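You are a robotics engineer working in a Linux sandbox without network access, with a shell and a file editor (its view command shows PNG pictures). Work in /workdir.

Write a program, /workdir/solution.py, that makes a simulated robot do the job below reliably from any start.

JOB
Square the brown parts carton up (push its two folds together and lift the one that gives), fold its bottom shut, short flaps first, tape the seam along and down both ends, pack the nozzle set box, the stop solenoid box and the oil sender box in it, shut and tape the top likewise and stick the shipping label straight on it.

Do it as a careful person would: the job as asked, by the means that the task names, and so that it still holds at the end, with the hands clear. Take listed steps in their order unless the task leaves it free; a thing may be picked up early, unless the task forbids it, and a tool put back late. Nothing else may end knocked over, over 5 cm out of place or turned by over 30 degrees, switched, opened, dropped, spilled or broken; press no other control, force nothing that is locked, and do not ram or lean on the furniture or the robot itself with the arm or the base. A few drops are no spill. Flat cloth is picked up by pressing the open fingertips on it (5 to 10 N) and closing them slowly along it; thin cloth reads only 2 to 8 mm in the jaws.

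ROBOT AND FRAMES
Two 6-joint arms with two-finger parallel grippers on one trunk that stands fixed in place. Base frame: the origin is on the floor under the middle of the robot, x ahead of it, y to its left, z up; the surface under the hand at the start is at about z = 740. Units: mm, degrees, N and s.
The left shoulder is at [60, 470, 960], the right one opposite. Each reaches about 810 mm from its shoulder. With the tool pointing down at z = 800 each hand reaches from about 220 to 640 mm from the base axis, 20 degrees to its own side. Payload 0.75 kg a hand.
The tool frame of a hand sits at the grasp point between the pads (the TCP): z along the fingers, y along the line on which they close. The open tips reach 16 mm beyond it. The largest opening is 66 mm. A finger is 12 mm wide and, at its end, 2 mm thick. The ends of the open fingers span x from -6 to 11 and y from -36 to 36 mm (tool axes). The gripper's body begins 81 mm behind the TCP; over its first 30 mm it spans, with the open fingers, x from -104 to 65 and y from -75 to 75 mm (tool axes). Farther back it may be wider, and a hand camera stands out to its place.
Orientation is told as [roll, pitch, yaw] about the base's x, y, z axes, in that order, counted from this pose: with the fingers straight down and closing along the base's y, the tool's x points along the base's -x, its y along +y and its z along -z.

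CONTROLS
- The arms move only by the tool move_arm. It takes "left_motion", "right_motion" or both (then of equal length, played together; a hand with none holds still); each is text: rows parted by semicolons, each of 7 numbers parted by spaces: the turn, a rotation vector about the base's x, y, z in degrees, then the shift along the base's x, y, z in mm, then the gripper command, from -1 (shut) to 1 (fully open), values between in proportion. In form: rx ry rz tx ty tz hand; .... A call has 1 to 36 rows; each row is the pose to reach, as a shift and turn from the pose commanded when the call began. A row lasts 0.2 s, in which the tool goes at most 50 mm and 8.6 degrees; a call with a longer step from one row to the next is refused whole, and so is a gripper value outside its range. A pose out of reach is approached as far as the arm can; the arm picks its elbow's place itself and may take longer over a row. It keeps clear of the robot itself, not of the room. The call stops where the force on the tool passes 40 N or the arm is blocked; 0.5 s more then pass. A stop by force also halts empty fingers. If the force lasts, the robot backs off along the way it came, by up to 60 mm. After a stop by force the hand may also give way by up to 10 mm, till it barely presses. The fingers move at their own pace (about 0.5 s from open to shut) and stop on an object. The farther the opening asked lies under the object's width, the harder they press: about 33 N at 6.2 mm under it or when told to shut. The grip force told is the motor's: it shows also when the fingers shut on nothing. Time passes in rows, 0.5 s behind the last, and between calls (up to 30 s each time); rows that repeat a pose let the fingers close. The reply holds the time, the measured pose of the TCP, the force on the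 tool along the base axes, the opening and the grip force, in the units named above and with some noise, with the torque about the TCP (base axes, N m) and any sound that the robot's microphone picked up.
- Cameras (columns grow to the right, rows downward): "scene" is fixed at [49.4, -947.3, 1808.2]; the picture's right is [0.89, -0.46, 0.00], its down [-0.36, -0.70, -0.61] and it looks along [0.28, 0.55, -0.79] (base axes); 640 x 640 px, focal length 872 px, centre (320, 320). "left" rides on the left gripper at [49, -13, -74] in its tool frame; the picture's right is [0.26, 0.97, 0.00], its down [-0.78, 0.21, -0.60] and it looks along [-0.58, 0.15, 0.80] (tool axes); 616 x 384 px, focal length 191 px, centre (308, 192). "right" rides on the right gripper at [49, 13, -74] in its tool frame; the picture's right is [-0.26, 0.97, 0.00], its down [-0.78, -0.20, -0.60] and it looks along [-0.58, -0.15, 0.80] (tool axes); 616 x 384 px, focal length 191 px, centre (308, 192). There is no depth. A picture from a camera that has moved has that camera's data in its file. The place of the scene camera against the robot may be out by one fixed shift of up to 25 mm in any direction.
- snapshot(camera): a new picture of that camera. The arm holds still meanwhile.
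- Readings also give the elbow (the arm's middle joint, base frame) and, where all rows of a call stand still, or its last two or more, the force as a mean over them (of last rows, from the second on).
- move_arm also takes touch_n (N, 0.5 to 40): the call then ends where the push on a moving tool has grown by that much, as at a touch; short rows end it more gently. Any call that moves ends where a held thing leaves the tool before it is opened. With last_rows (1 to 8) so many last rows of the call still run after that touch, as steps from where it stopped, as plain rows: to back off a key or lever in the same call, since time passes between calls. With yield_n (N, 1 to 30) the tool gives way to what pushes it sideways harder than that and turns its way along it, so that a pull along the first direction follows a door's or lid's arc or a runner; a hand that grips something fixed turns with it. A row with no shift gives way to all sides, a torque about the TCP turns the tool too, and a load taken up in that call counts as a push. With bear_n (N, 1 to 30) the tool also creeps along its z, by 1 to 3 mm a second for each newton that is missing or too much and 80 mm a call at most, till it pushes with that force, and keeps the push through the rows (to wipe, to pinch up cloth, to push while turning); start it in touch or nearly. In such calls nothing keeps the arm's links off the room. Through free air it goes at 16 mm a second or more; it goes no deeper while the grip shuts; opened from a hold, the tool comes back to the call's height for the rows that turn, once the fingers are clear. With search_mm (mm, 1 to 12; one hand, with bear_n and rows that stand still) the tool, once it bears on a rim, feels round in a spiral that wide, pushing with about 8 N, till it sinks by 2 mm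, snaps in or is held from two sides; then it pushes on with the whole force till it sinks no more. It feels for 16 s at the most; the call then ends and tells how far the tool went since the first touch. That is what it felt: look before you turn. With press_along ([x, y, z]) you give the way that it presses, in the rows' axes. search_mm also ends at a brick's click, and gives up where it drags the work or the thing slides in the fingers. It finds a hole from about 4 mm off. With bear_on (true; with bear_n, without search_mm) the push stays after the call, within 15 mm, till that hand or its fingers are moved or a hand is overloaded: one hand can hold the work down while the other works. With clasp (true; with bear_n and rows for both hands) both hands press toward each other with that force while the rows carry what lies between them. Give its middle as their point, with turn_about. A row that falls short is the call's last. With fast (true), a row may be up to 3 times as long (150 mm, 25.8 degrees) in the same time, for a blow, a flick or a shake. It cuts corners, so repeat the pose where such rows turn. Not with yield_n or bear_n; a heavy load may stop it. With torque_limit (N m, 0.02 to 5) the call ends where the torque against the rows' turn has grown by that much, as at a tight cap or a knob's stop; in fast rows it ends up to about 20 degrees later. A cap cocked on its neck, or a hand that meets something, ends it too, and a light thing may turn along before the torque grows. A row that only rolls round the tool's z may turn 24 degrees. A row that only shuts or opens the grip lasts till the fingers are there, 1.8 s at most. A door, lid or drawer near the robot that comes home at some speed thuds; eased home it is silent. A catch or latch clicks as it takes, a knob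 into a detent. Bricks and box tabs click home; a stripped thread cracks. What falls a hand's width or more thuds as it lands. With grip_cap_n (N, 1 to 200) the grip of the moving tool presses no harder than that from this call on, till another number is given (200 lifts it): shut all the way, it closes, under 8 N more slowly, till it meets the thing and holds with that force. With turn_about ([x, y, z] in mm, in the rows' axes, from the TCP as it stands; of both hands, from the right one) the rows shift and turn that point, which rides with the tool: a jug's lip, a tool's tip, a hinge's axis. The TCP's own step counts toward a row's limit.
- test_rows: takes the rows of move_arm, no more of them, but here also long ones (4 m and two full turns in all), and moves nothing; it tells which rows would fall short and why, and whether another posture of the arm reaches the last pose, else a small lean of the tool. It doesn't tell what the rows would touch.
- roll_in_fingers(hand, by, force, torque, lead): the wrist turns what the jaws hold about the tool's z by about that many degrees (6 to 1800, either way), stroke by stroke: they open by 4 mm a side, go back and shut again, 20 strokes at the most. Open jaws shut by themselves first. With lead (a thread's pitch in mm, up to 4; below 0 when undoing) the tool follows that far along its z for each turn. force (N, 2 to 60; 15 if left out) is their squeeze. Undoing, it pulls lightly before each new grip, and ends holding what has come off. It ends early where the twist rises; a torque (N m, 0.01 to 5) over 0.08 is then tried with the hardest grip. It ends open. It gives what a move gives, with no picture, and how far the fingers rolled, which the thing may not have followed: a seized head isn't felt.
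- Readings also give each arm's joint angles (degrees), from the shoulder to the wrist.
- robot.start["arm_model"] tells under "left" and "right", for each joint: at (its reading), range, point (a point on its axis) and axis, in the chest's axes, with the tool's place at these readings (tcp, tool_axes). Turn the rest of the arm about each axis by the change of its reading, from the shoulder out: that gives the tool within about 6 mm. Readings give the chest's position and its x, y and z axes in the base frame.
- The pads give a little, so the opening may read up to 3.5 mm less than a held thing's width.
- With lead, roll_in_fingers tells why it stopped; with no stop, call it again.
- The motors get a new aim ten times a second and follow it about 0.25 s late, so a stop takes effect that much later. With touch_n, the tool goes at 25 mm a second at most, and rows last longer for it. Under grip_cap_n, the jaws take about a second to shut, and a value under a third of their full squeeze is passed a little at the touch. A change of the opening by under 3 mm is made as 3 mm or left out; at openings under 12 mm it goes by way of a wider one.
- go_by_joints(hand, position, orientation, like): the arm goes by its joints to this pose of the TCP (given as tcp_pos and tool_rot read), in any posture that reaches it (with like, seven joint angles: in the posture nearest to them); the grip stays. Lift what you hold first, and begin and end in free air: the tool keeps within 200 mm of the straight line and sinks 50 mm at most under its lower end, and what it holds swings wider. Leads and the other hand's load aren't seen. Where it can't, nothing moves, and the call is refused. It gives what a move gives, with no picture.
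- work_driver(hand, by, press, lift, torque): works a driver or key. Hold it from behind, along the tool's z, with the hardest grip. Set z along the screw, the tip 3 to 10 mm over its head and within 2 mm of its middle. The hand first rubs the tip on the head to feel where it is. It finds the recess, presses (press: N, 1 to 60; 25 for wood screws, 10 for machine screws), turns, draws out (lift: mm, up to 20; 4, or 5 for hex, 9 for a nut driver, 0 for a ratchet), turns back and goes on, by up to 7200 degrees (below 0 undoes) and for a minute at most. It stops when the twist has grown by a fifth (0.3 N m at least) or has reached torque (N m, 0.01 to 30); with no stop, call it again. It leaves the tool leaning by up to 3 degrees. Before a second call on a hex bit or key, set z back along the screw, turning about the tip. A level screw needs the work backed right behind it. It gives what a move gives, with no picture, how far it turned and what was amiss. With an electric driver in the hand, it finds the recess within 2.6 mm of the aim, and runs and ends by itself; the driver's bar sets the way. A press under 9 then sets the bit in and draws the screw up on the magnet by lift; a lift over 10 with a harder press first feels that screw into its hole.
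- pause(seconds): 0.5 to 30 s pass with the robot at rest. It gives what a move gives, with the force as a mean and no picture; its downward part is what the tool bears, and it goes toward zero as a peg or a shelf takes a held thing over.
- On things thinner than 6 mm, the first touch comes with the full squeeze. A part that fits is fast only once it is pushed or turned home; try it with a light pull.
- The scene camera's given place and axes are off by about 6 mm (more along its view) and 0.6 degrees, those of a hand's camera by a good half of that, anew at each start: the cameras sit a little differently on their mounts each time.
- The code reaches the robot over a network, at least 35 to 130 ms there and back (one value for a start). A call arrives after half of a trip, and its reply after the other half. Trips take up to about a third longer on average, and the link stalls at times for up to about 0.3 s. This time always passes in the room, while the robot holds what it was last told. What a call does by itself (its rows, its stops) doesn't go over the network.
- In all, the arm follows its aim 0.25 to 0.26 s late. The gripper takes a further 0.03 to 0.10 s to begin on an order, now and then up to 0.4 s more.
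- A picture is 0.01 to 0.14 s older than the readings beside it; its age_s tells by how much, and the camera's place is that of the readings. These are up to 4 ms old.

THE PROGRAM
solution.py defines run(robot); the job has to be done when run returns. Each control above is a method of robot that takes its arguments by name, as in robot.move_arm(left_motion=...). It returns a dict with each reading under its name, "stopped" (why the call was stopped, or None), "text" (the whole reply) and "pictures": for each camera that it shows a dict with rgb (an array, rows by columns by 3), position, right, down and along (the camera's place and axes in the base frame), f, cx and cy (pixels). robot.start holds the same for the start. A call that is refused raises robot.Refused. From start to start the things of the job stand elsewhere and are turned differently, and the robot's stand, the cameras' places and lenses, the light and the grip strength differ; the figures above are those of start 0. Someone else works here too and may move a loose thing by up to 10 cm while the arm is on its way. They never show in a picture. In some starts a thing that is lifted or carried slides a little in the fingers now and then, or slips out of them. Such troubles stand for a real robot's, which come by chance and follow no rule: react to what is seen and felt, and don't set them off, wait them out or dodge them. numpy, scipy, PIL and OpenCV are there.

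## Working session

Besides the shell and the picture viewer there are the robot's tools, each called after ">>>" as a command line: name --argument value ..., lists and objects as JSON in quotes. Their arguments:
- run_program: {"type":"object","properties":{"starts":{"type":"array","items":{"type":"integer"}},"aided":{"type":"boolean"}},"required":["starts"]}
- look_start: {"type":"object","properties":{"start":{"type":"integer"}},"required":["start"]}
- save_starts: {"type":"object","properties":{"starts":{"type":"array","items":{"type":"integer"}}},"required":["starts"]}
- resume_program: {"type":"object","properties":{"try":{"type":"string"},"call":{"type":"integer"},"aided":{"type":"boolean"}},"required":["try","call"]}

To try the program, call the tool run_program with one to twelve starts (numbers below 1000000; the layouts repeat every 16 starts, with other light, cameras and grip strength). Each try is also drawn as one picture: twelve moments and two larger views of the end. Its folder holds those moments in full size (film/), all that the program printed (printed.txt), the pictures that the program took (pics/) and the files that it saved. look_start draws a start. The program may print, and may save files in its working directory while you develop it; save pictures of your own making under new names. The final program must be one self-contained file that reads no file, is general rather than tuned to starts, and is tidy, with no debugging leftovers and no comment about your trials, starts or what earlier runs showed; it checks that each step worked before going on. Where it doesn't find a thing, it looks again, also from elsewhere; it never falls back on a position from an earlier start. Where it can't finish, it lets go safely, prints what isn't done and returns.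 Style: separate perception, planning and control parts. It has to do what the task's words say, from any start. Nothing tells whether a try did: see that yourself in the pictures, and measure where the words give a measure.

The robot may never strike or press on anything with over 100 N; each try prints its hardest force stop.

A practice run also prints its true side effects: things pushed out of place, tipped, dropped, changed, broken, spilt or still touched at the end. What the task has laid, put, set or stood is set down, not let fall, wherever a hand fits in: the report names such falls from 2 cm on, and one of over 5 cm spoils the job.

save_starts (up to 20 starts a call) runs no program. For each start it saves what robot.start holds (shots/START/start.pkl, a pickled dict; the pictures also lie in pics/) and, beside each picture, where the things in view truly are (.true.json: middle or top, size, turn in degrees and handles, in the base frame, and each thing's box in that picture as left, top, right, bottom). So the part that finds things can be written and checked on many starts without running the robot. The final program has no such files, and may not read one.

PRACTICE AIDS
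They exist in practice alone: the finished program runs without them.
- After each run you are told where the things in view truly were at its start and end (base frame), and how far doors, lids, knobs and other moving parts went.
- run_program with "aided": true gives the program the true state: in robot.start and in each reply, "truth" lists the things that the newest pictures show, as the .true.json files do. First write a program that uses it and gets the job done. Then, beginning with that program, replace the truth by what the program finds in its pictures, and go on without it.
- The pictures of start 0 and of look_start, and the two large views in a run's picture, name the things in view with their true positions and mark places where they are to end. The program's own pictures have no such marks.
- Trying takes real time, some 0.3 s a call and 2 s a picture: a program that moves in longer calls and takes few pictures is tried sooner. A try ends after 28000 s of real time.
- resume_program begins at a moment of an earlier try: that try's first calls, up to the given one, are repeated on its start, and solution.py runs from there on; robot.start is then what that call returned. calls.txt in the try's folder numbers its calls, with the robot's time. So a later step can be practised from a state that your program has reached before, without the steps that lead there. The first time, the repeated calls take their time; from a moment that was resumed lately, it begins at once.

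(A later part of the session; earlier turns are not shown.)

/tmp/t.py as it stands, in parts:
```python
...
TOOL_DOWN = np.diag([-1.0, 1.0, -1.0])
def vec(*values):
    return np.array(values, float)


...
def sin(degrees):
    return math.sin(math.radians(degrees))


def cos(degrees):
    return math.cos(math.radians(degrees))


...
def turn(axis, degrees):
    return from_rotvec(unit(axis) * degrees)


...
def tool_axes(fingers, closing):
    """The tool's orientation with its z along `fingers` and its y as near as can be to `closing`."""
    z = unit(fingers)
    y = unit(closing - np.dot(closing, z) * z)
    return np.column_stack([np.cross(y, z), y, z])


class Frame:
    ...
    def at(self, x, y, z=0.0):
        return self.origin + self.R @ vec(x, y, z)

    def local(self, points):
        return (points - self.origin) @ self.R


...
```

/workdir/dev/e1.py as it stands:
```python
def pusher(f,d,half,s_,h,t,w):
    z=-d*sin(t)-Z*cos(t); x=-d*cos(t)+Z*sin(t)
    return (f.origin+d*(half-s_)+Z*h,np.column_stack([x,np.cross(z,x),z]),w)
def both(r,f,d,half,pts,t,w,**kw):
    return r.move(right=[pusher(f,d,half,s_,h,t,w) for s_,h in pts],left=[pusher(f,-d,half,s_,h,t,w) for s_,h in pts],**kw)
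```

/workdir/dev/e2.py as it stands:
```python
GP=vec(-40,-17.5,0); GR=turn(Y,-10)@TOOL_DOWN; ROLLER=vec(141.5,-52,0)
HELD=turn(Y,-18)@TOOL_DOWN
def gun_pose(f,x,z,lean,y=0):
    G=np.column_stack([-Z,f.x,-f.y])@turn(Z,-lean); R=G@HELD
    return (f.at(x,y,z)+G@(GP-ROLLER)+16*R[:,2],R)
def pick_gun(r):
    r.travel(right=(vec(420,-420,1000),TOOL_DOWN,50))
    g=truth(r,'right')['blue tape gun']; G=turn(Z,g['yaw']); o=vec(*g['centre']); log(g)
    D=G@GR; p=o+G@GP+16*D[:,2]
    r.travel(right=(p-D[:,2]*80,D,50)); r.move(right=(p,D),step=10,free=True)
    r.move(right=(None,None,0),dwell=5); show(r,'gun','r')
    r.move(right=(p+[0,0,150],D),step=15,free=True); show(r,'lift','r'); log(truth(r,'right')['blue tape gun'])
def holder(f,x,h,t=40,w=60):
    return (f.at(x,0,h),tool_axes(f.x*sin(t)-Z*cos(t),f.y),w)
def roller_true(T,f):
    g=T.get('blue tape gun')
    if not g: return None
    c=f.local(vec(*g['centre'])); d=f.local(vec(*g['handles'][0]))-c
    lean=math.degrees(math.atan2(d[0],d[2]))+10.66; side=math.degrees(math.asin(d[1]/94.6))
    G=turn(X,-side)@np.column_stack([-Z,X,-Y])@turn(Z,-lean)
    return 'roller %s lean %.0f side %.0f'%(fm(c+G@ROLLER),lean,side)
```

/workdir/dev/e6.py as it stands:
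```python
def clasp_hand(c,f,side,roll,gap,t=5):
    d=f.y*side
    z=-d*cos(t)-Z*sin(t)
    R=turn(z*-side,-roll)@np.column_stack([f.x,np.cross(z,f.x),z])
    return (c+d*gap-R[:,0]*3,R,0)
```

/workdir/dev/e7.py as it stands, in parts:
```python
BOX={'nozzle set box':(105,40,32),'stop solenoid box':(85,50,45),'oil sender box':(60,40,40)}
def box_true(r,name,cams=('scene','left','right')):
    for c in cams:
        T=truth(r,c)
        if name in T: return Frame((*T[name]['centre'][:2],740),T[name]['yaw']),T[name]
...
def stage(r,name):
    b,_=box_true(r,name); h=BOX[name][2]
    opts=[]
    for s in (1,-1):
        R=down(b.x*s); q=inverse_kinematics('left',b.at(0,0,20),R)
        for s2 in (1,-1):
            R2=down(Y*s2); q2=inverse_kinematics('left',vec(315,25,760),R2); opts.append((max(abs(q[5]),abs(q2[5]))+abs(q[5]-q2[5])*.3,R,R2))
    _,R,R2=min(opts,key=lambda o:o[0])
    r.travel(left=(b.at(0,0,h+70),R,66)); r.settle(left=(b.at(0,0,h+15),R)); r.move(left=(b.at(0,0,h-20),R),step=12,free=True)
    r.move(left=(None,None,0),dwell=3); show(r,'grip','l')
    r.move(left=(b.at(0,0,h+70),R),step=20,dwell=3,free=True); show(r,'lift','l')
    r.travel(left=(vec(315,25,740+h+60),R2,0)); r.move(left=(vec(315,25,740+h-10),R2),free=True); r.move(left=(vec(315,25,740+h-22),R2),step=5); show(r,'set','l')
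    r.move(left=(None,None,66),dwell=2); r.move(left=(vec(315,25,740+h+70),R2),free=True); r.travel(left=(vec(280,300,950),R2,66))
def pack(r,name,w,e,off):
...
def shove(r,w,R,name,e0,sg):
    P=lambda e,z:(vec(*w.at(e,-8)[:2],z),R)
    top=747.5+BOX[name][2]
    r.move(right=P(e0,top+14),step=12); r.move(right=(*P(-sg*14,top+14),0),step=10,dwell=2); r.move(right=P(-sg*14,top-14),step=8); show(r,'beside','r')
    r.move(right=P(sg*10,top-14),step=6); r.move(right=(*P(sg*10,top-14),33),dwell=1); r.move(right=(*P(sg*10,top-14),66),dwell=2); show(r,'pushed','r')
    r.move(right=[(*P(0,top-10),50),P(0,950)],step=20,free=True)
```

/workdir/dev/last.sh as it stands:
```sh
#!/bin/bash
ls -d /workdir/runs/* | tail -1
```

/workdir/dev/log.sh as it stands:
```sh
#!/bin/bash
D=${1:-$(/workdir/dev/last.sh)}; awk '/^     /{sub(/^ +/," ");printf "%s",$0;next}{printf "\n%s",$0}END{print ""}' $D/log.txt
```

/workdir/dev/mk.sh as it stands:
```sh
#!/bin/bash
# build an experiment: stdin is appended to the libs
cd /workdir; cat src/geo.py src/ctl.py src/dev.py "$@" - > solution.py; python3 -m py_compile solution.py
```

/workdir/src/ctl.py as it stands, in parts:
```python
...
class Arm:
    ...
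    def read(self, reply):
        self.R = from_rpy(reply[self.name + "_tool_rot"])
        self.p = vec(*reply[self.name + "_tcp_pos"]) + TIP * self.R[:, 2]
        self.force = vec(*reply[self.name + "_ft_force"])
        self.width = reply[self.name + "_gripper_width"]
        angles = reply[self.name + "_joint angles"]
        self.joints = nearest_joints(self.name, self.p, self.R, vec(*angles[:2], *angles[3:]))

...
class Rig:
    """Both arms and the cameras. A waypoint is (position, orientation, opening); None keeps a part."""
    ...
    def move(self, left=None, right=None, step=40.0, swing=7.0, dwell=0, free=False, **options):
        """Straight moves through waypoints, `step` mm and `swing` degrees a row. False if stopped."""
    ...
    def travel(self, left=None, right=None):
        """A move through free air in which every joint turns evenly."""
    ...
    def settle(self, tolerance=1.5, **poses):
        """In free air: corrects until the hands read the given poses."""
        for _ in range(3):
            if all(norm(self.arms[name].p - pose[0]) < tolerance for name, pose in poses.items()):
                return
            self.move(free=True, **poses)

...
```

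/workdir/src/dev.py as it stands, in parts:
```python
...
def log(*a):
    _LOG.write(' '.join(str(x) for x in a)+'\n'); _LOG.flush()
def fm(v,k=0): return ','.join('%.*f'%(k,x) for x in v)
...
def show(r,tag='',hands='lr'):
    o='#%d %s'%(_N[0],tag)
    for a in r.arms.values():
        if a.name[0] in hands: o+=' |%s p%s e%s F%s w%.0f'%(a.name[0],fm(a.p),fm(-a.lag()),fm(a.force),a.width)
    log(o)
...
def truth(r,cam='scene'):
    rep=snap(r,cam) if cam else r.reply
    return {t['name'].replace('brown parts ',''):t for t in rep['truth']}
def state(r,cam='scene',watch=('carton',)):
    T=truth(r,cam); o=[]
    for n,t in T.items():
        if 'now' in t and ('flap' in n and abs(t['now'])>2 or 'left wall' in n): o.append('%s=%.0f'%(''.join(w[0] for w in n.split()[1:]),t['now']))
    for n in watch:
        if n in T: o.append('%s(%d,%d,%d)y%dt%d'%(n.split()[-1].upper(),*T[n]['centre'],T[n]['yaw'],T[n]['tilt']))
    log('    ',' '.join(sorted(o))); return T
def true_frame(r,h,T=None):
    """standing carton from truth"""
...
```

>>> resume_program --try "067_start2" --call 404 --aided true

```text
start 2: the program ran to its end; ended at 548 s after 111 calls; force stops 0; side effects: none; picture: runs/069_start2/film.png
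truly, at the start (base frame, mm): brown parts carton middle [390.0, -63.0, 742.0], turned -94.0 degrees; nozzle set box middle [224.0, 260.0, 756.0], turned 66.0 degrees; brown parts carton inside top [346.0, -60.0, 813.0], turned -94.0 degrees; stop solenoid box middle [317.0, 104.0, 762.0], turned -113.0 degrees; oil sender box middle [335.0, 281.0, 760.0], turned -20.0 degrees; shipping label middle [449.0, 228.0, 815.0], turned -58.0 degrees; label feeder middle [477.0, 245.0, 777.0], turned -58.0 degrees; brown parts carton left bottom flap middle [310.0, -28.0, 748.0], turned to 0.0 degrees (shut 90.0, open 0.0); brown parts carton front bottom flap middle [304.0, -57.0, 742.0], turned to 0.0 degrees (shut 90.0, open 0.0); brown parts carton back bottom flap middle [294.0, -197.0, 751.0], turned to 0.0 degrees (shut 90.0, open 0.0); brown parts carton left wall middle [393.0, -33.0, 748.0], turned to 2.0 degrees (shut 90.0, open 0.0); brown parts carton back wall middle [381.0, -203.0, 751.0], turned to 178.0 degrees (shut 90.0, open 0.0); brown parts carton left top flap middle [475.0, -39.0, 748.0], turned to 0.0 degrees (shut 90.0, open 0.0); brown parts carton front top flap middle [477.0, -70.0, 742.0], turned to 0.0 degrees (shut 90.0, open 0.0); brown parts carton back top flap middle [467.0, -209.0, 751.0], turned to 0.0 degrees (shut 90.0, open 0.0)
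truly, at the end (base frame, mm): brown parts carton middle [356.0, -130.0, 792.0], turned -6.0 degrees; nozzle set box middle [224.0, 260.0, 756.0], turned 66.0 degrees; brown parts carton inside top [349.0, -201.0, 748.0], turned -6.0 degrees; stop solenoid box middle [315.0, 127.0, 762.0], turned -112.0 degrees; oil sender box middle [335.0, 281.0, 760.0], turned -20.0 degrees; shipping label middle [449.0, 228.0, 815.0], turned -58.0 degrees; brown parts carton back top flap middle [345.0, -273.0, 879.0], turned to 0.1 degrees (shut 90.0, open 0.0); brown parts carton left top flap middle [250.0, -191.0, 875.0], turned to 1.1 degrees (shut 90.0, open 0.0); brown parts carton right top flap middle [452.0, -212.0, 875.0], turned to -0.0 degrees (shut 90.0, open 0.0); brown parts carton back wall middle [345.0, -273.0, 792.0], turned to 91.6 degrees (shut 90.0, open 0.0); brown parts carton front top flap middle [356.0, -130.0, 879.0], turned to 0.2 degrees (shut 90.0, open 0.0); brown parts carton left wall middle [249.0, -191.0, 792.0], turned to 88.4 degrees (shut 90.0, open 0.0); brown parts carton right wall middle [452.0, -212.0, 792.0], turned to 88.4 degrees (shut 90.0, open 0.0); label feeder middle [477.0, 245.0, 777.0], turned -58.0 degrees; brown parts carton back bottom flap middle [349.0, -237.0, 742.0], turned to 90.2 degrees (shut 90.0, open 0.0); brown parts carton left bottom flap middle [285.0, -193.0, 747.0], turned to 92.1 degrees (shut 90.0, open 0.0)
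truly, parts that move: brown parts carton left bottom flap turns from 90 (shut) to 0 (open) degrees: 0 at the start, 0 to 92.1 on the way, 92.1 at the end; brown parts carton front bottom flap turns from 90 (shut) to 0 (open) degrees: 0 at the start, 0 to 90.2 on the way, 90.2 at the end; brown parts carton back bottom flap turns from 90 (shut) to 0 (open) degrees: 0 at the start, 0 to 90.2 on the way, 90.2 at the end; brown parts carton left wall turns from 90 (shut) to 0 (open) degrees: 2 at the start, 2 to 88.4 on the way, 88.4 at the end; brown parts carton back wall turns from 90 (shut) to 0 (open) degrees: 178 at the start, 91.6 to 178 on the way, 91.6 at the end; brown parts carton left top flap turns from 90 (shut) to 0 (open) degrees: 0 at the start, 0 to 1.1 on the way, 1.1 at the end; brown parts carton front top flap turns from 90 (shut) to 0 (open) degrees: 0 at the start, 0 to 0.2 on the way, 0.2 at the end; brown parts carton back top flap turns from 90 (shut) to 0 (open) degrees: 0 at the start, 0 to 0.1 on the way, 0.1 at the end
```

```bash
cd /workdir; dev/log.sh
```

```text
every row is in reach
260 open [(180, 205.0), (135, 240.0), (90, 240.0), (-135, 240.0), (-90, 240.0)]
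100 open [(180, 205.0), (135, 240.0), (90, 240.0), (-135, 240.0), (-90, 240.0)]
shut [(180, 205.0), (90, 240.0)]
lean away [(180, 180.0), (90, 210.0)]
z [(790, 230.0), (810, 220.0), (830, 215.0), (850, 135.0)]
right [(-100, 240.0), (-300, 240.0), (-450, 245.0), (-600, 240.0)]
```

```bash
cd /workdir; python3 - <<'EOF'
s=open('dev/e7.py').read()
s=s.replace("""    b,_=box_true(r,name); h=BOX[name][2]
    opts=[]""","""    b,_=box_true(r,name); h=BOX[name][2]
    if b.origin[0]<245:
        r.travel(left=(b.at(0,0,h+60),TOOL_DOWN,0)); r.move(left=(b.at(0,0,h-4),TOOL_DOWN),step=8); r.move(left=(b.at(0,0,h-4)+vec(25,-50,0),TOOL_DOWN),step=10); show(r,'drag','l')
        r.move(left=(b.at(0,0,h+60)+vec(25,-50,0),TOOL_DOWN),free=True); b,t=box_true(r,name); log(t['centre'],t['yaw'])
    opts=[]""")
open('dev/e7.py','w').write(s)
EOF
dev/mk.sh dev/e1.py dev/e2.py dev/e4.py dev/e6.py dev/e7.py <<'EOF'
def run(robot):
    r=Rig(robot); r.right.opening=30; r.left.opening=60
    w=true_frame(r,847); log(w.origin,w.yaw)
    R=tool_axes(-Z,w.y)
    def bend(a,rr=30,op=0): return (w.at(0,-72-rr*sin(a),rr*cos(a)),turn(w.x,a)@R,op)
    RL=clasp_hand(w.origin,w,1,270,0,5)[1]
    r.travel(right=bend(0,120,46),left=(w.at(0,110,140),RL,50)); r.settle(right=bend(0,85)[:2],left=(w.at(0,52,100),RL))
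    r.move(right=bend(0,30,46),left=(w.at(0,52,79),RL),step=15,free=True); r.move(right=bend(0),dwell=3); show(r,'pinch')
    r.move(right=[bend(a) for a in range(5,76,5)]); show(r,'bent'); state(r)
    r.move(right=[bend(a) for a in (65,55,45)]); r.move(right=bend(45,30,46),dwell=2); r.move(right=[bend(45,100,46),bend(20,160,46)],left=[(w.at(0,52,100),RL),(w.at(0,150,160),RL)],step=20,free=True); state(r)
    w=true_frame(r,847); log(w.origin,w.yaw)
    for name,e,off,sg in (('nozzle set box',-12,12,-1),('oil sender box',12,5,1),('stop solenoid box',0,10,0)):
        stage(r,name); w=true_frame(r,847); R2=pack(r,name,w,e,off)
        if sg: shove(r,w,R2,name,e,sg)
        else: r.move(right=(vec(*w.at(0,-8)[:2],950),R2),step=20,free=True)
        T={**truth(r,'right'),**state(r)}; w=true_frame(r,847,T); log(w.origin,w.yaw,[(n[:3],fm(w.local(vec(*T[n]['centre']))),round(T[n]['yaw']-w.yaw)) for n in BOX if n in T])
        assert w.local(vec(*T[name]['centre']))[1]<50
EOF
```

```text
(no output)
```

>>> resume_program --try "067_start2" --call 404 --aided true

```text
start 2: the program crashed; ended at 711 s after 132 calls; force stops 0; side effects: none; picture: runs/070_start2/film.png
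truly, at the start (base frame, mm): brown parts carton middle [390.0, -63.0, 742.0], turned -94.0 degrees; nozzle set box middle [224.0, 260.0, 756.0], turned 66.0 degrees; brown parts carton inside top [346.0, -60.0, 813.0], turned -94.0 degrees; stop solenoid box middle [317.0, 104.0, 762.0], turned -113.0 degrees; oil sender box middle [335.0, 281.0, 760.0], turned -20.0 degrees; shipping label middle [449.0, 228.0, 815.0], turned -58.0 degrees; label feeder middle [477.0, 245.0, 777.0], turned -58.0 degrees; brown parts carton left bottom flap middle [310.0, -28.0, 748.0], turned to 0.0 degrees (shut 90.0, open 0.0); brown parts carton front bottom flap middle [304.0, -57.0, 742.0], turned to 0.0 degrees (shut 90.0, open 0.0); brown parts carton back bottom flap middle [294.0, -197.0, 751.0], turned to 0.0 degrees (shut 90.0, open 0.0); brown parts carton left wall middle [393.0, -33.0, 748.0], turned to 2.0 degrees (shut 90.0, open 0.0); brown parts carton back wall middle [381.0, -203.0, 751.0], turned to 178.0 degrees (shut 90.0, open 0.0); brown parts carton left top flap middle [475.0, -39.0, 748.0], turned to 0.0 degrees (shut 90.0, open 0.0); brown parts carton front top flap middle [477.0, -70.0, 742.0], turned to 0.0 degrees (shut 90.0, open 0.0); brown parts carton back top flap middle [467.0, -209.0, 751.0], turned to 0.0 degrees (shut 90.0, open 0.0)
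truly, at the end (base frame, mm): brown parts carton middle [345.0, -46.0, 792.0], turned 0.0 degrees; nozzle set box middle [268.0, -135.0, 763.0], turned 91.0 degrees; brown parts carton inside top [345.0, -117.0, 748.0], turned 0.0 degrees; stop solenoid box middle [409.0, 7.0, 762.0], turned -92.0 degrees; oil sender box middle [409.0, -144.0, 767.0], turned -89.0 degrees; shipping label middle [449.0, 228.0, 815.0], turned -58.0 degrees; brown parts carton back top flap middle [349.0, -210.0, 872.0], turned to -34.8 degrees (shut 90.0, open 0.0); brown parts carton front top flap middle [345.0, -47.0, 879.0], turned to 1.3 degrees (shut 90.0, open 0.0); brown parts carton right top flap middle [449.0, -117.0, 875.0], turned to -1.1 degrees (shut 90.0, open 0.0); brown parts carton left top flap middle [244.0, -118.0, 875.0], turned to -1.4 degrees (shut 90.0, open 0.0); brown parts carton back wall middle [349.0, -189.0, 792.0], turned to 91.6 degrees (shut 90.0, open 0.0); brown parts carton right wall middle [449.0, -118.0, 792.0], turned to 88.4 degrees (shut 90.0, open 0.0); brown parts carton left wall middle [245.0, -118.0, 792.0], turned to 88.4 degrees (shut 90.0, open 0.0); brown parts carton back bottom flap middle [349.0, -154.0, 742.0], turned to 90.0 degrees (shut 90.0, open 0.0); brown parts carton right bottom flap middle [413.0, -118.0, 745.0], turned to 89.7 degrees (shut 90.0, open 0.0); brown parts carton front bottom flap middle [345.0, -81.0, 742.0], turned to 90.0 degrees (shut 90.0, open 0.0)
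truly, parts that move: brown parts carton left bottom flap turns from 90 (shut) to 0 (open) degrees: 0 at the start, 0 to 92.1 on the way, 89.7 at the end; brown parts carton front bottom flap turns from 90 (shut) to 0 (open) degrees: 0 at the start, 0 to 90.2 on the way, 90 at the end; brown parts carton back bottom flap turns from 90 (shut) to 0 (open) degrees: 0 at the start, 0 to 90.2 on the way, 90 at the end; brown parts carton left wall turns from 90 (shut) to 0 (open) degrees: 2 at the start, 2 to 88.4 on the way, 88.4 at the end; brown parts carton back wall turns from 90 (shut) to 0 (open) degrees: 178 at the start, 91.6 to 178 on the way, 91.6 at the end; brown parts carton left top flap turns from 90 (shut) to 0 (open) degrees: 0 at the start, -2.3 to 1.1 on the way, -1.4 at the end; brown parts carton front top flap turns from 90 (shut) to 0 (open) degrees: 0 at the start, -1.3 to 9 on the way, 1.3 at the end; brown parts carton back top flap turns from 90 (shut) to 0 (open) degrees: 0 at the start, -72.7 to 0.2 on the way, -34.8 at the end
Traceback (most recent call last):
  File "solution.py", line 462, in run
    assert w.local(vec(*T[name]['centre']))[1]<50
           ^^^^^^^^^^^^^^^^^^^^^^^^^^^^^^^^^^^^^^
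AssertionError
```

```bash
cd /workdir; dev/log.sh | cut -c1-260 | head -70; tail -1 $(dev/last.sh)/calls.txt
```

```text
[ 350.5 -201.5  847. ] -6.0
#7 pinch |l p353,-152,939 e-0,-0,0 F-4,4,5 w50 |r p343,-274,876 e0,-1,-1 F5,4,-0 w3
#8 bent |l p352,-152,939 e-1,-1,-0 F-4,4,6 w50 |r p348,-304,856 e8,-2,1 F-2,-3,7 w3 CARTON(355,-128,792)y-5t90 bbf=90 btf=-73 ftf=3 lbf=92 lw=88 rbf=92 CARTON(357,-129,792)y-5t90 bbf=90 btf=-35 fbf=90 lbf=92 lw=88
[ 352.  -200.5  847. ] -5.0
#18 drag |l p252,210,774 e3,-0,6 F-5,8,19 w0
[251.0, 208.0, 756.0] 66.0
#26 grip |l p250,211,751 e0,0,-1 F1,1,7 w41
#27 lift |l p250,205,842 e-0,-0,-0 F1,-1,-5 w41
#30 set |l p315,24,753 e-0,-1,3 F0,-2,13 w41
[318.0, 22.0, 756.0] 90.0
#40 grip |r p319,9,754 e1,1,-1 F-2,-1,5 w40
[343.0, -196.0, 983.0]
#46 in |r p338,-212,787 e-1,-1,-2 F1,-1,4 w40
#47 set |r p339,-213,762 e0,-1,1 F2,0,8 w40 BOX(340,-201,764)y85t6 CARTON(358,-116,800)y-5t93 bbf=90 btf=-61 fbf=90 lbf=90 lw=88 rbf=92
#52 beside |r p366,-211,767 e1,-2,1 F2,-1,7 w0
#55 pushed |r p344,-205,772 e2,2,6 F4,2,3 w66 CARTON(322,-90,792)y-1t90 bbf=90 btf=-35 fbf=90 lw=88 rbf=92
[ 322.5 -161.5  847. ] -1.0 [('noz', '-35,-16,-84', 87), ('sto', '-13,288,-85', -111), ('oil', '5,443,-87', -19)]
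#63 grip |l p334,281,759 e-0,0,-1 F-1,0,4 w41
#64 lift |l p338,280,850 e-0,-0,-0 F0,0,-5 w41
#67 set |l p316,26,761 e1,1,3 F0,4,6 w40
[319.0, 27.0, 760.0] -89.0
#79 grip |r p319,20,765 e0,-0,-0 F1,1,7 w39
[335.0, -168.0, 973.0]
#85 in |r p334,-179,795 e0,-1,-2 F1,1,1 w39
#86 set |r p334,-180,771 e-0,-3,2 F-1,-5,14 w39 BOX(332,-174,765)y-90t5 CARTON(320,-75,792)y-1t90 bbf=90 btf=-59 fbf=90 lbf=90 lw=88 rbf=90
#91 beside |r p309,-174,777 e0,-1,3 F-3,-6,25 w0
#94 pushed |r p334,-171,777 e2,3,3 F-7,-4,14 w65 CARTON(347,-59,792)y-1t90 bbf=90 btf=-35 fbf=90 lbf=90 lw=88
[ 347. -131.  847.] -1.0 [('noz', '-79,-16,-84', 90), ('sto', '-36,257,-85', -111), ('oil', '37,-27,-80', -89)]
#104 grip |l p314,129,764 e0,0,-0 F-1,1,5 w51
#105 lift |l p314,129,854 e-0,-0,-0 F1,1,-7 w51
#108 set |l p320,5,793 e5,-20,30 F-7,2,32 w51
[323.0, -2.0, 762.0] -92.0
#120 grip |r p323,-8,784 e1,3,1 F-2,2,20 w0
[409.0, 7.0, 762.0]
#126 in |r p346,-146,802 e-1,-3,-1 F2,0,2 w0
#127 set |r p349,-146,777 e2,-3,2 F-0,-2,8 w0 BOX(409,7,762)y-92t0 CARTON(345,-46,792)y0t90 bbf=90 btf=-53 fbf=90 lbf=90 lw=88 rbf=90 CARTON(345,-46,792)y0t90 bbf=90 btf=-35 fbf=90 lw=88 rbf=90
[ 347.  -117.5  847. ] 0.0 [('noz', '-79,-18,-84', 91), ('sto', '62,124,-85', -92), ('oil', '62,-26,-80', -89)]
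536 711.2 s snapshot
```

```bash
cd /workdir; ls; ls src dev; wc -l src/* dev/*; cat src/geo.py
```

```text
__pycache__
dev
pics
runs
shots
solution.py
src
start0
dev:
ctl0.py
e1.py
e2.py
e3.py
e4.py
e5.py
e6.py
e7.py
gun0.py
kin.py
last.sh
layouts.py
lib0.py
log.sh
mk.sh
mont.py
rect.py
sq0.py

src:
ctl.py
dev.py
geo.py
  145 src/ctl.py
   48 src/dev.py
  136 src/geo.py
   93 dev/ctl0.py
    5 dev/e1.py
   21 dev/e2.py
    6 dev/e3.py
   46 dev/e4.py
    6 dev/e5.py
    5 dev/e6.py
   39 dev/e7.py
   14 dev/gun0.py
   93 dev/kin.py
    2 dev/last.sh
   26 dev/layouts.py
   30 dev/lib0.py
    2 dev/log.sh
    3 dev/mk.sh
   15 dev/mont.py
   21 dev/rect.py
   53 dev/sq0.py
  809 total
import math

import cv2
import numpy as np
from scipy.optimize import least_squares
from scipy.spatial.transform import Rotation

# ======================================================================================
# Geometry
# ======================================================================================

X, Y, Z = np.eye(3)
TOOL_DOWN = np.diag([-1.0, 1.0, -1.0])


def vec(*values):
    return np.array(values, float)


def norm(v):
    return float(np.linalg.norm(v))


def unit(v):
    return np.asarray(v, float) / norm(v)


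def sin(degrees):
    return math.sin(math.radians(degrees))


def cos(degrees):
    return math.cos(math.radians(degrees))


def heading(v):
    return math.degrees(math.atan2(v[1], v[0]))


def wrap(angle, period=360.0):
    return (angle + period / 2) % period - period / 2


def from_rotvec(w):
    return cv2.Rodrigues(np.radians(w))[0]


def rotvec(R):
    return Rotation.from_matrix(R).as_rotvec(degrees=True)


def turn(axis, degrees):
    return from_rotvec(unit(axis) * degrees)


def from_rpy(rpy):
    return Rotation.from_euler("xyz", rpy, degrees=True).as_matrix() @ TOOL_DOWN


def tool_axes(fingers, closing):
    """The tool's orientation with its z along `fingers` and its y as near as can be to `closing`."""
    z = unit(fingers)
    y = unit(closing - np.dot(closing, z) * z)
    return np.column_stack([np.cross(y, z), y, z])


class Frame:
    """A level frame: an origin and a heading."""

    def __init__(self, origin, yaw):
        self.origin, self.yaw = np.array(origin, float), yaw
        self.R = turn(Z, yaw)
        self.x, self.y = self.R[:, 0], self.R[:, 1]

    def at(self, x, y, z=0.0):
        return self.origin + self.R @ vec(x, y, z)

    def local(self, points):
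        return (points - self.origin) @ self.R


# ======================================================================================
# Arm model (poses are those of the point between the fingertips)
# ======================================================================================

HANDS = ("left", "right")
SHOULDER = {"left": vec(60, 470, 960), "right": vec(60, -470, 960)}
MIRROR = {"left": -1, "right": 1}
UPPER_ARM, FOREARM, ELBOW_BEND = 305.9, 300.0, 11.31
TIP = 16.0
WRIST_TO_TIP = 199.8 + TIP
JOINT_RANGE = np.array([[-175, 175], [-104, 70], [2, 178], [-175, 175], [-105, 126], [-175, 175]], float)
FULL_OPENING = 66.0


def reach_left(hand, p, R):
    """How much farther the wrist could go from the shoulder."""
    return UPPER_ARM + FOREARM - norm(p - WRIST_TO_TIP * R[:, 2] - SHOULDER[hand])


def inverse_kinematics(hand, p, R, flipped=False):
    def corner(a, b, opposite):
        return math.acos(max(-1.0, min(1.0, (a * a + b * b - opposite * opposite) / (2 * a * b))))

    w = p - WRIST_TO_TIP * R[:, 2] - SHOULDER[hand]
    q1 = math.atan2(w[1], w[0])
    bend = math.radians(ELBOW_BEND)
    q2 = math.atan2(math.hypot(w[0], w[1]), w[2]) - corner(UPPER_ARM, norm(w), FOREARM) - bend
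    q3 = math.pi - corner(UPPER_ARM, FOREARM, norm(w)) + bend
    M = (turn(Z, math.degrees(q1)) @ turn(Y, math.degrees(q2 + q3))).T @ R
    s, m = -1 if flipped else 1, MIRROR[hand]
    q4 = math.atan2(s * M[1, 2], s * M[0, 2])
    q5 = s * math.acos(max(-1.0, min(1.0, M[2, 2])))
    q6 = math.atan2(s * M[2, 1], -s * M[2, 0])
    return np.degrees([m * q1, q2, q3, m * q4, q5, m * q6])


def nearest_joints(hand, p, R, near):
    options = [near + wrap(inverse_kinematics(hand, p, R, flipped) - near) for flipped in (False, True)]
    return min(options, key=lambda q: np.abs(q - near).sum())


def forward_kinematics(hand, q):
    m = MIRROR[hand]
    R = turn(Z, m * q[0]) @ turn(Y, q[1])
    elbow = SHOULDER[hand] + R @ vec(sin(ELBOW_BEND), 0, cos(ELBOW_BEND)) * UPPER_ARM
    R = R @ turn(Y, q[2])
    wrist = elbow + R[:, 2] * FOREARM
    R = R @ turn(Z, m * q[3]) @ turn(Y, q[4]) @ turn(Z, m * q[5])
    return wrist + R[:, 2] * WRIST_TO_TIP, R


def joint_give(q):
    """Per joint: how far it sags off its command, and how far friction lets it trail (degrees)."""
    lever = abs(UPPER_ARM * sin(q[1] + ELBOW_BEND) + FOREARM * sin(q[1] + q[2])) / 400
    return vec(0, 1.15 * lever, 0.4, 0, -0.13, 0), vec(0.22, 0.35 + 0.7 * lever, 0.55, 0.25, 0.3, 0.27)
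```

```bash
cd /workdir; cat src/ctl.py; cat src/dev.py; cat dev/mk.sh dev/log.sh dev/last.sh
```

```text
# ======================================================================================
# Control
# ======================================================================================

ROWS_PER_CALL, ROW_SHIFT, ROW_TURN = 36, 49.0, 8.4


def between(a, b, share):
    """The pose that lies a share of the way from pose a to pose b."""
    return a[0] + (b[0] - a[0]) * share, from_rotvec(rotvec(b[1] @ a[1].T) * share) @ a[1]


def steps_needed(a, b, shift, angle):
    return max(1, math.ceil(norm(b[0] - a[0]) / shift), math.ceil(norm(rotvec(b[1] @ a[1].T)) / angle))


class Arm:
    """One arm: what it reads, where it is meant to be, and the command that brings it there."""

    def __init__(self, name, reply):
        self.name = name
        self.read(reply)
        self.opening = min(FULL_OPENING, self.width)
        self.lead = vec(0, 0.1, 0.1, 0, 0, 0)
        self.rebase()

    def read(self, reply):
        self.R = from_rpy(reply[self.name + "_tool_rot"])
        self.p = vec(*reply[self.name + "_tcp_pos"]) + TIP * self.R[:, 2]
        self.force = vec(*reply[self.name + "_ft_force"])
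        self.width = reply[self.name + "_gripper_width"]
        angles = reply[self.name + "_joint angles"]
        self.joints = nearest_joints(self.name, self.p, self.R, vec(*angles[:2], *angles[3:]))

    def command_for(self, q, lead):
        sag, trail = joint_give(q)
        return forward_kinematics(self.name, q - sag + trail * lead)

    def rebase(self):
        """In free air: takes the pose as read for the goal, and infers the command from it."""
        self.goal, self.goal_joints = (self.p, self.R), self.joints
        self.command = self.command_for(self.joints, self.lead)

    def halted(self):
        """After a stop the robot commands the pose at which it stands."""
        sag, trail = joint_give(self.joints)
        self.lead = np.clip(sag / trail, -1, 1)
        self.goal, self.goal_joints = (self.p, self.R), self.joints
        self.command = self.goal

    def aim(self, pose):
        """The command for the next goal: each joint is led by as much as friction holds it back."""
        q = nearest_joints(self.name, *pose, self.goal_joints)
        self.lead = np.clip(self.lead + (q - self.goal_joints) / 0.12, -1, 1)
        self.goal, self.goal_joints = pose, q
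        return self.command_for(q, self.lead)

    def lag(self):
        return self.goal[0] - self.p


class Rig:
    """Both arms and the cameras. A waypoint is (position, orientation, opening); None keeps a part."""

    def __init__(self, robot):
        self.robot, self.reply = robot, robot.start
        self.arms = {name: Arm(name, robot.start) for name in HANDS}
        self.left, self.right = self.arms["left"], self.arms["right"]

    def take(self, reply):
        self.reply = reply
        for arm in self.arms.values():
            if arm.name + "_tcp_pos" in reply:
                arm.read(reply)

    def move(self, left=None, right=None, step=40.0, swing=7.0, dwell=0, free=False, **options):
        """Straight moves through waypoints, `step` mm and `swing` degrees a row. False if stopped."""
        routes = {name: route if isinstance(route, list) else [route]
                  for name, route in (("left", left), ("right", right)) if route is not None}
        last = {name: (*self.arms[name].goal, self.arms[name].opening) for name in routes}
        paths = {name: [] for name in routes}
        for i in range(max(map(len, routes.values()))):
            ends = {}
            for name, route in routes.items():
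                given = (*route[min(i, len(route) - 1)], None, None)
                ends[name] = tuple(old if new is None else new for new, old in zip(given, last[name]))
            n = max(steps_needed(last[name], ends[name], step, swing) for name in routes)
            for name, end in ends.items():
                paths[name] += [(*between(last[name], end, k / n), end[2]) for k in range(1, n + 1)]
            last = ends
        return self.follow({name: path + path[-1:] * dwell for name, path in paths.items()}, free, **options)

    def travel(self, left=None, right=None):
        """A move through free air in which every joint turns evenly."""
        ends = {name: end for name, end in (("left", left), ("right", right)) if end is not None}
        lines, n = {}, 1
        for name, end in ends.items():
            first = self.arms[name].goal_joints
            lines[name] = first, inverse_kinematics(name, end[0], end[1]) - first
            poses = [forward_kinematics(name, first + lines[name][1] * k / 12) for k in range(13)]
            n = max(n, *(steps_needed(a, b, 44 / 12, 7.6 / 12) for a, b in zip(poses, poses[1:])))
        return self.follow({name: [(*forward_kinematics(name, first + change * k / n), ends[name][2])
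                                   for k in range(1, n + 1)] for name, (first, change) in lines.items()}, True)

    def settle(self, tolerance=1.5, **poses):
        """In free air: corrects until the hands read the given poses."""
        for _ in range(3):
            if all(norm(self.arms[name].p - pose[0]) < tolerance for name, pose in poses.items()):
                return
            self.move(free=True, **poses)

    def follow(self, paths, free, **options):
        rows = {name: [] for name in paths}
        last = {name: self.arms[name].command for name in paths}
        for i in range(max(map(len, paths.values()))):
            aims = {name: self.arms[name].aim(path[i][:2]) for name, path in paths.items()}
            n = max(steps_needed(last[name], aims[name], ROW_SHIFT, ROW_TURN) for name in paths)
            for name, aim in aims.items():
                rows[name] += [(*between(last[name], aim, k / n), paths[name][i][2]) for k in range(1, n + 1)]
            last = aims
        for first in range(0, max(map(len, rows.values())), ROWS_PER_CALL):
            if not self.send({name: part[first:first + ROWS_PER_CALL] for name, part in rows.items()}, options):
                return False
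        if free:
            for name in paths:
                self.arms[name].rebase()
        return True

    def send(self, rows, options):
        motions = {}
        for name, part in rows.items():
            p0, R0 = self.arms[name].command
            motions[name + "_motion"] = ";".join(
                " ".join("%.3f" % v for v in (*rotvec(R @ R0.T), *(p - p0 - TIP * (R - R0)[:, 2]),
                                              2 * opening / FULL_OPENING - 1)) for p, R, opening in part)
        self.take(self.robot.move_arm(**motions, **options))
        done = not self.reply["stopped"] and "out of reach" not in self.reply["text"]
        for name, part in rows.items():
            arm = self.arms[name]
            arm.command, arm.opening = part[-1][:2], part[-1][2]
            if not done:
                arm.halted()
        return done

# ---- dev only
np.set_printoptions(precision=1,suppress=True,linewidth=150)
_LOG=open('log.txt','w')
def log(*a):
    _LOG.write(' '.join(str(x) for x in a)+'\n'); _LOG.flush()
def fm(v,k=0): return ','.join('%.*f'%(k,x) for x in v)
_N=[0]
_send0=Rig.send
def _send(s,rows,options):
    ok=_send0(s,rows,options); _N[0]+=1
    if not ok: log('  STOP#%d'%_N[0],str(s.reply['stopped'])[:70],[l[:160] for l in s.reply['text'].split('\n') if 'out of reach' in l])
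    snd=[l for l in s.reply['text'].split('\n') if 'sound' in l.lower() or 'heard' in l.lower()]
    if snd: log('  SND#%d'%_N[0],snd)
    return ok
Rig.send=_send
_aim0=Arm.aim; _W={}
def _aim(s,pose):
    c=_aim0(s,pose); q=s.goal_joints; sl=reach_left(s.name,*pose)
    if (sl<8 or (q<JOINT_RANGE[:,0]+2).any() or (q>JOINT_RANGE[:,1]-2).any()) and _W.get(s.name)!=_N[0]:
        _W[s.name]=_N[0]; log('  IKWARN#%d'%_N[0],s.name,q.round(),round(sl))
    return c
Arm.aim=_aim
def show(r,tag='',hands='lr'):
    o='#%d %s'%(_N[0],tag)
    for a in r.arms.values():
        if a.name[0] in hands: o+=' |%s p%s e%s F%s w%.0f'%(a.name[0],fm(a.p),fm(-a.lag()),fm(a.force),a.width)
    log(o)
def snap(r,cam):
    _N[0]+=1; rep=r.robot.snapshot(camera=cam); r.take(rep); return rep
def truth(r,cam='scene'):
    rep=snap(r,cam) if cam else r.reply
    return {t['name'].replace('brown parts ',''):t for t in rep['truth']}
def state(r,cam='scene',watch=('carton',)):
    T=truth(r,cam); o=[]
    for n,t in T.items():
        if 'now' in t and ('flap' in n and abs(t['now'])>2 or 'left wall' in n): o.append('%s=%.0f'%(''.join(w[0] for w in n.split()[1:]),t['now']))
    for n in watch:
        if n in T: o.append('%s(%d,%d,%d)y%dt%d'%(n.split()[-1].upper(),*T[n]['centre'],T[n]['yaw'],T[n]['tilt']))
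    log('    ',' '.join(sorted(o))); return T
def true_frame(r,h,T=None):
    """standing carton from truth"""
    T=T or truth(r)
    for cam in ('left','right'):
        if 'carton' in T and 'carton back wall' in T: break
        T={**truth(r,cam),**T}
    c=(vec(*T['carton']['centre'])+T['carton back wall']['centre'])/2
    return Frame((c[0],c[1],h),wrap(T['carton']['yaw'],180))
#!/bin/bash
# build an experiment: stdin is appended to the libs
cd /workdir; cat src/geo.py src/ctl.py src/dev.py "$@" - > solution.py; python3 -m py_compile solution.py
#!/bin/bash
D=${1:-$(/workdir/dev/last.sh)}; awk '/^     /{sub(/^ +/," ");printf "%s",$0;next}{printf "\n%s",$0}END{print ""}' $D/log.txt
#!/bin/bash
ls -d /workdir/runs/* | tail -1
```

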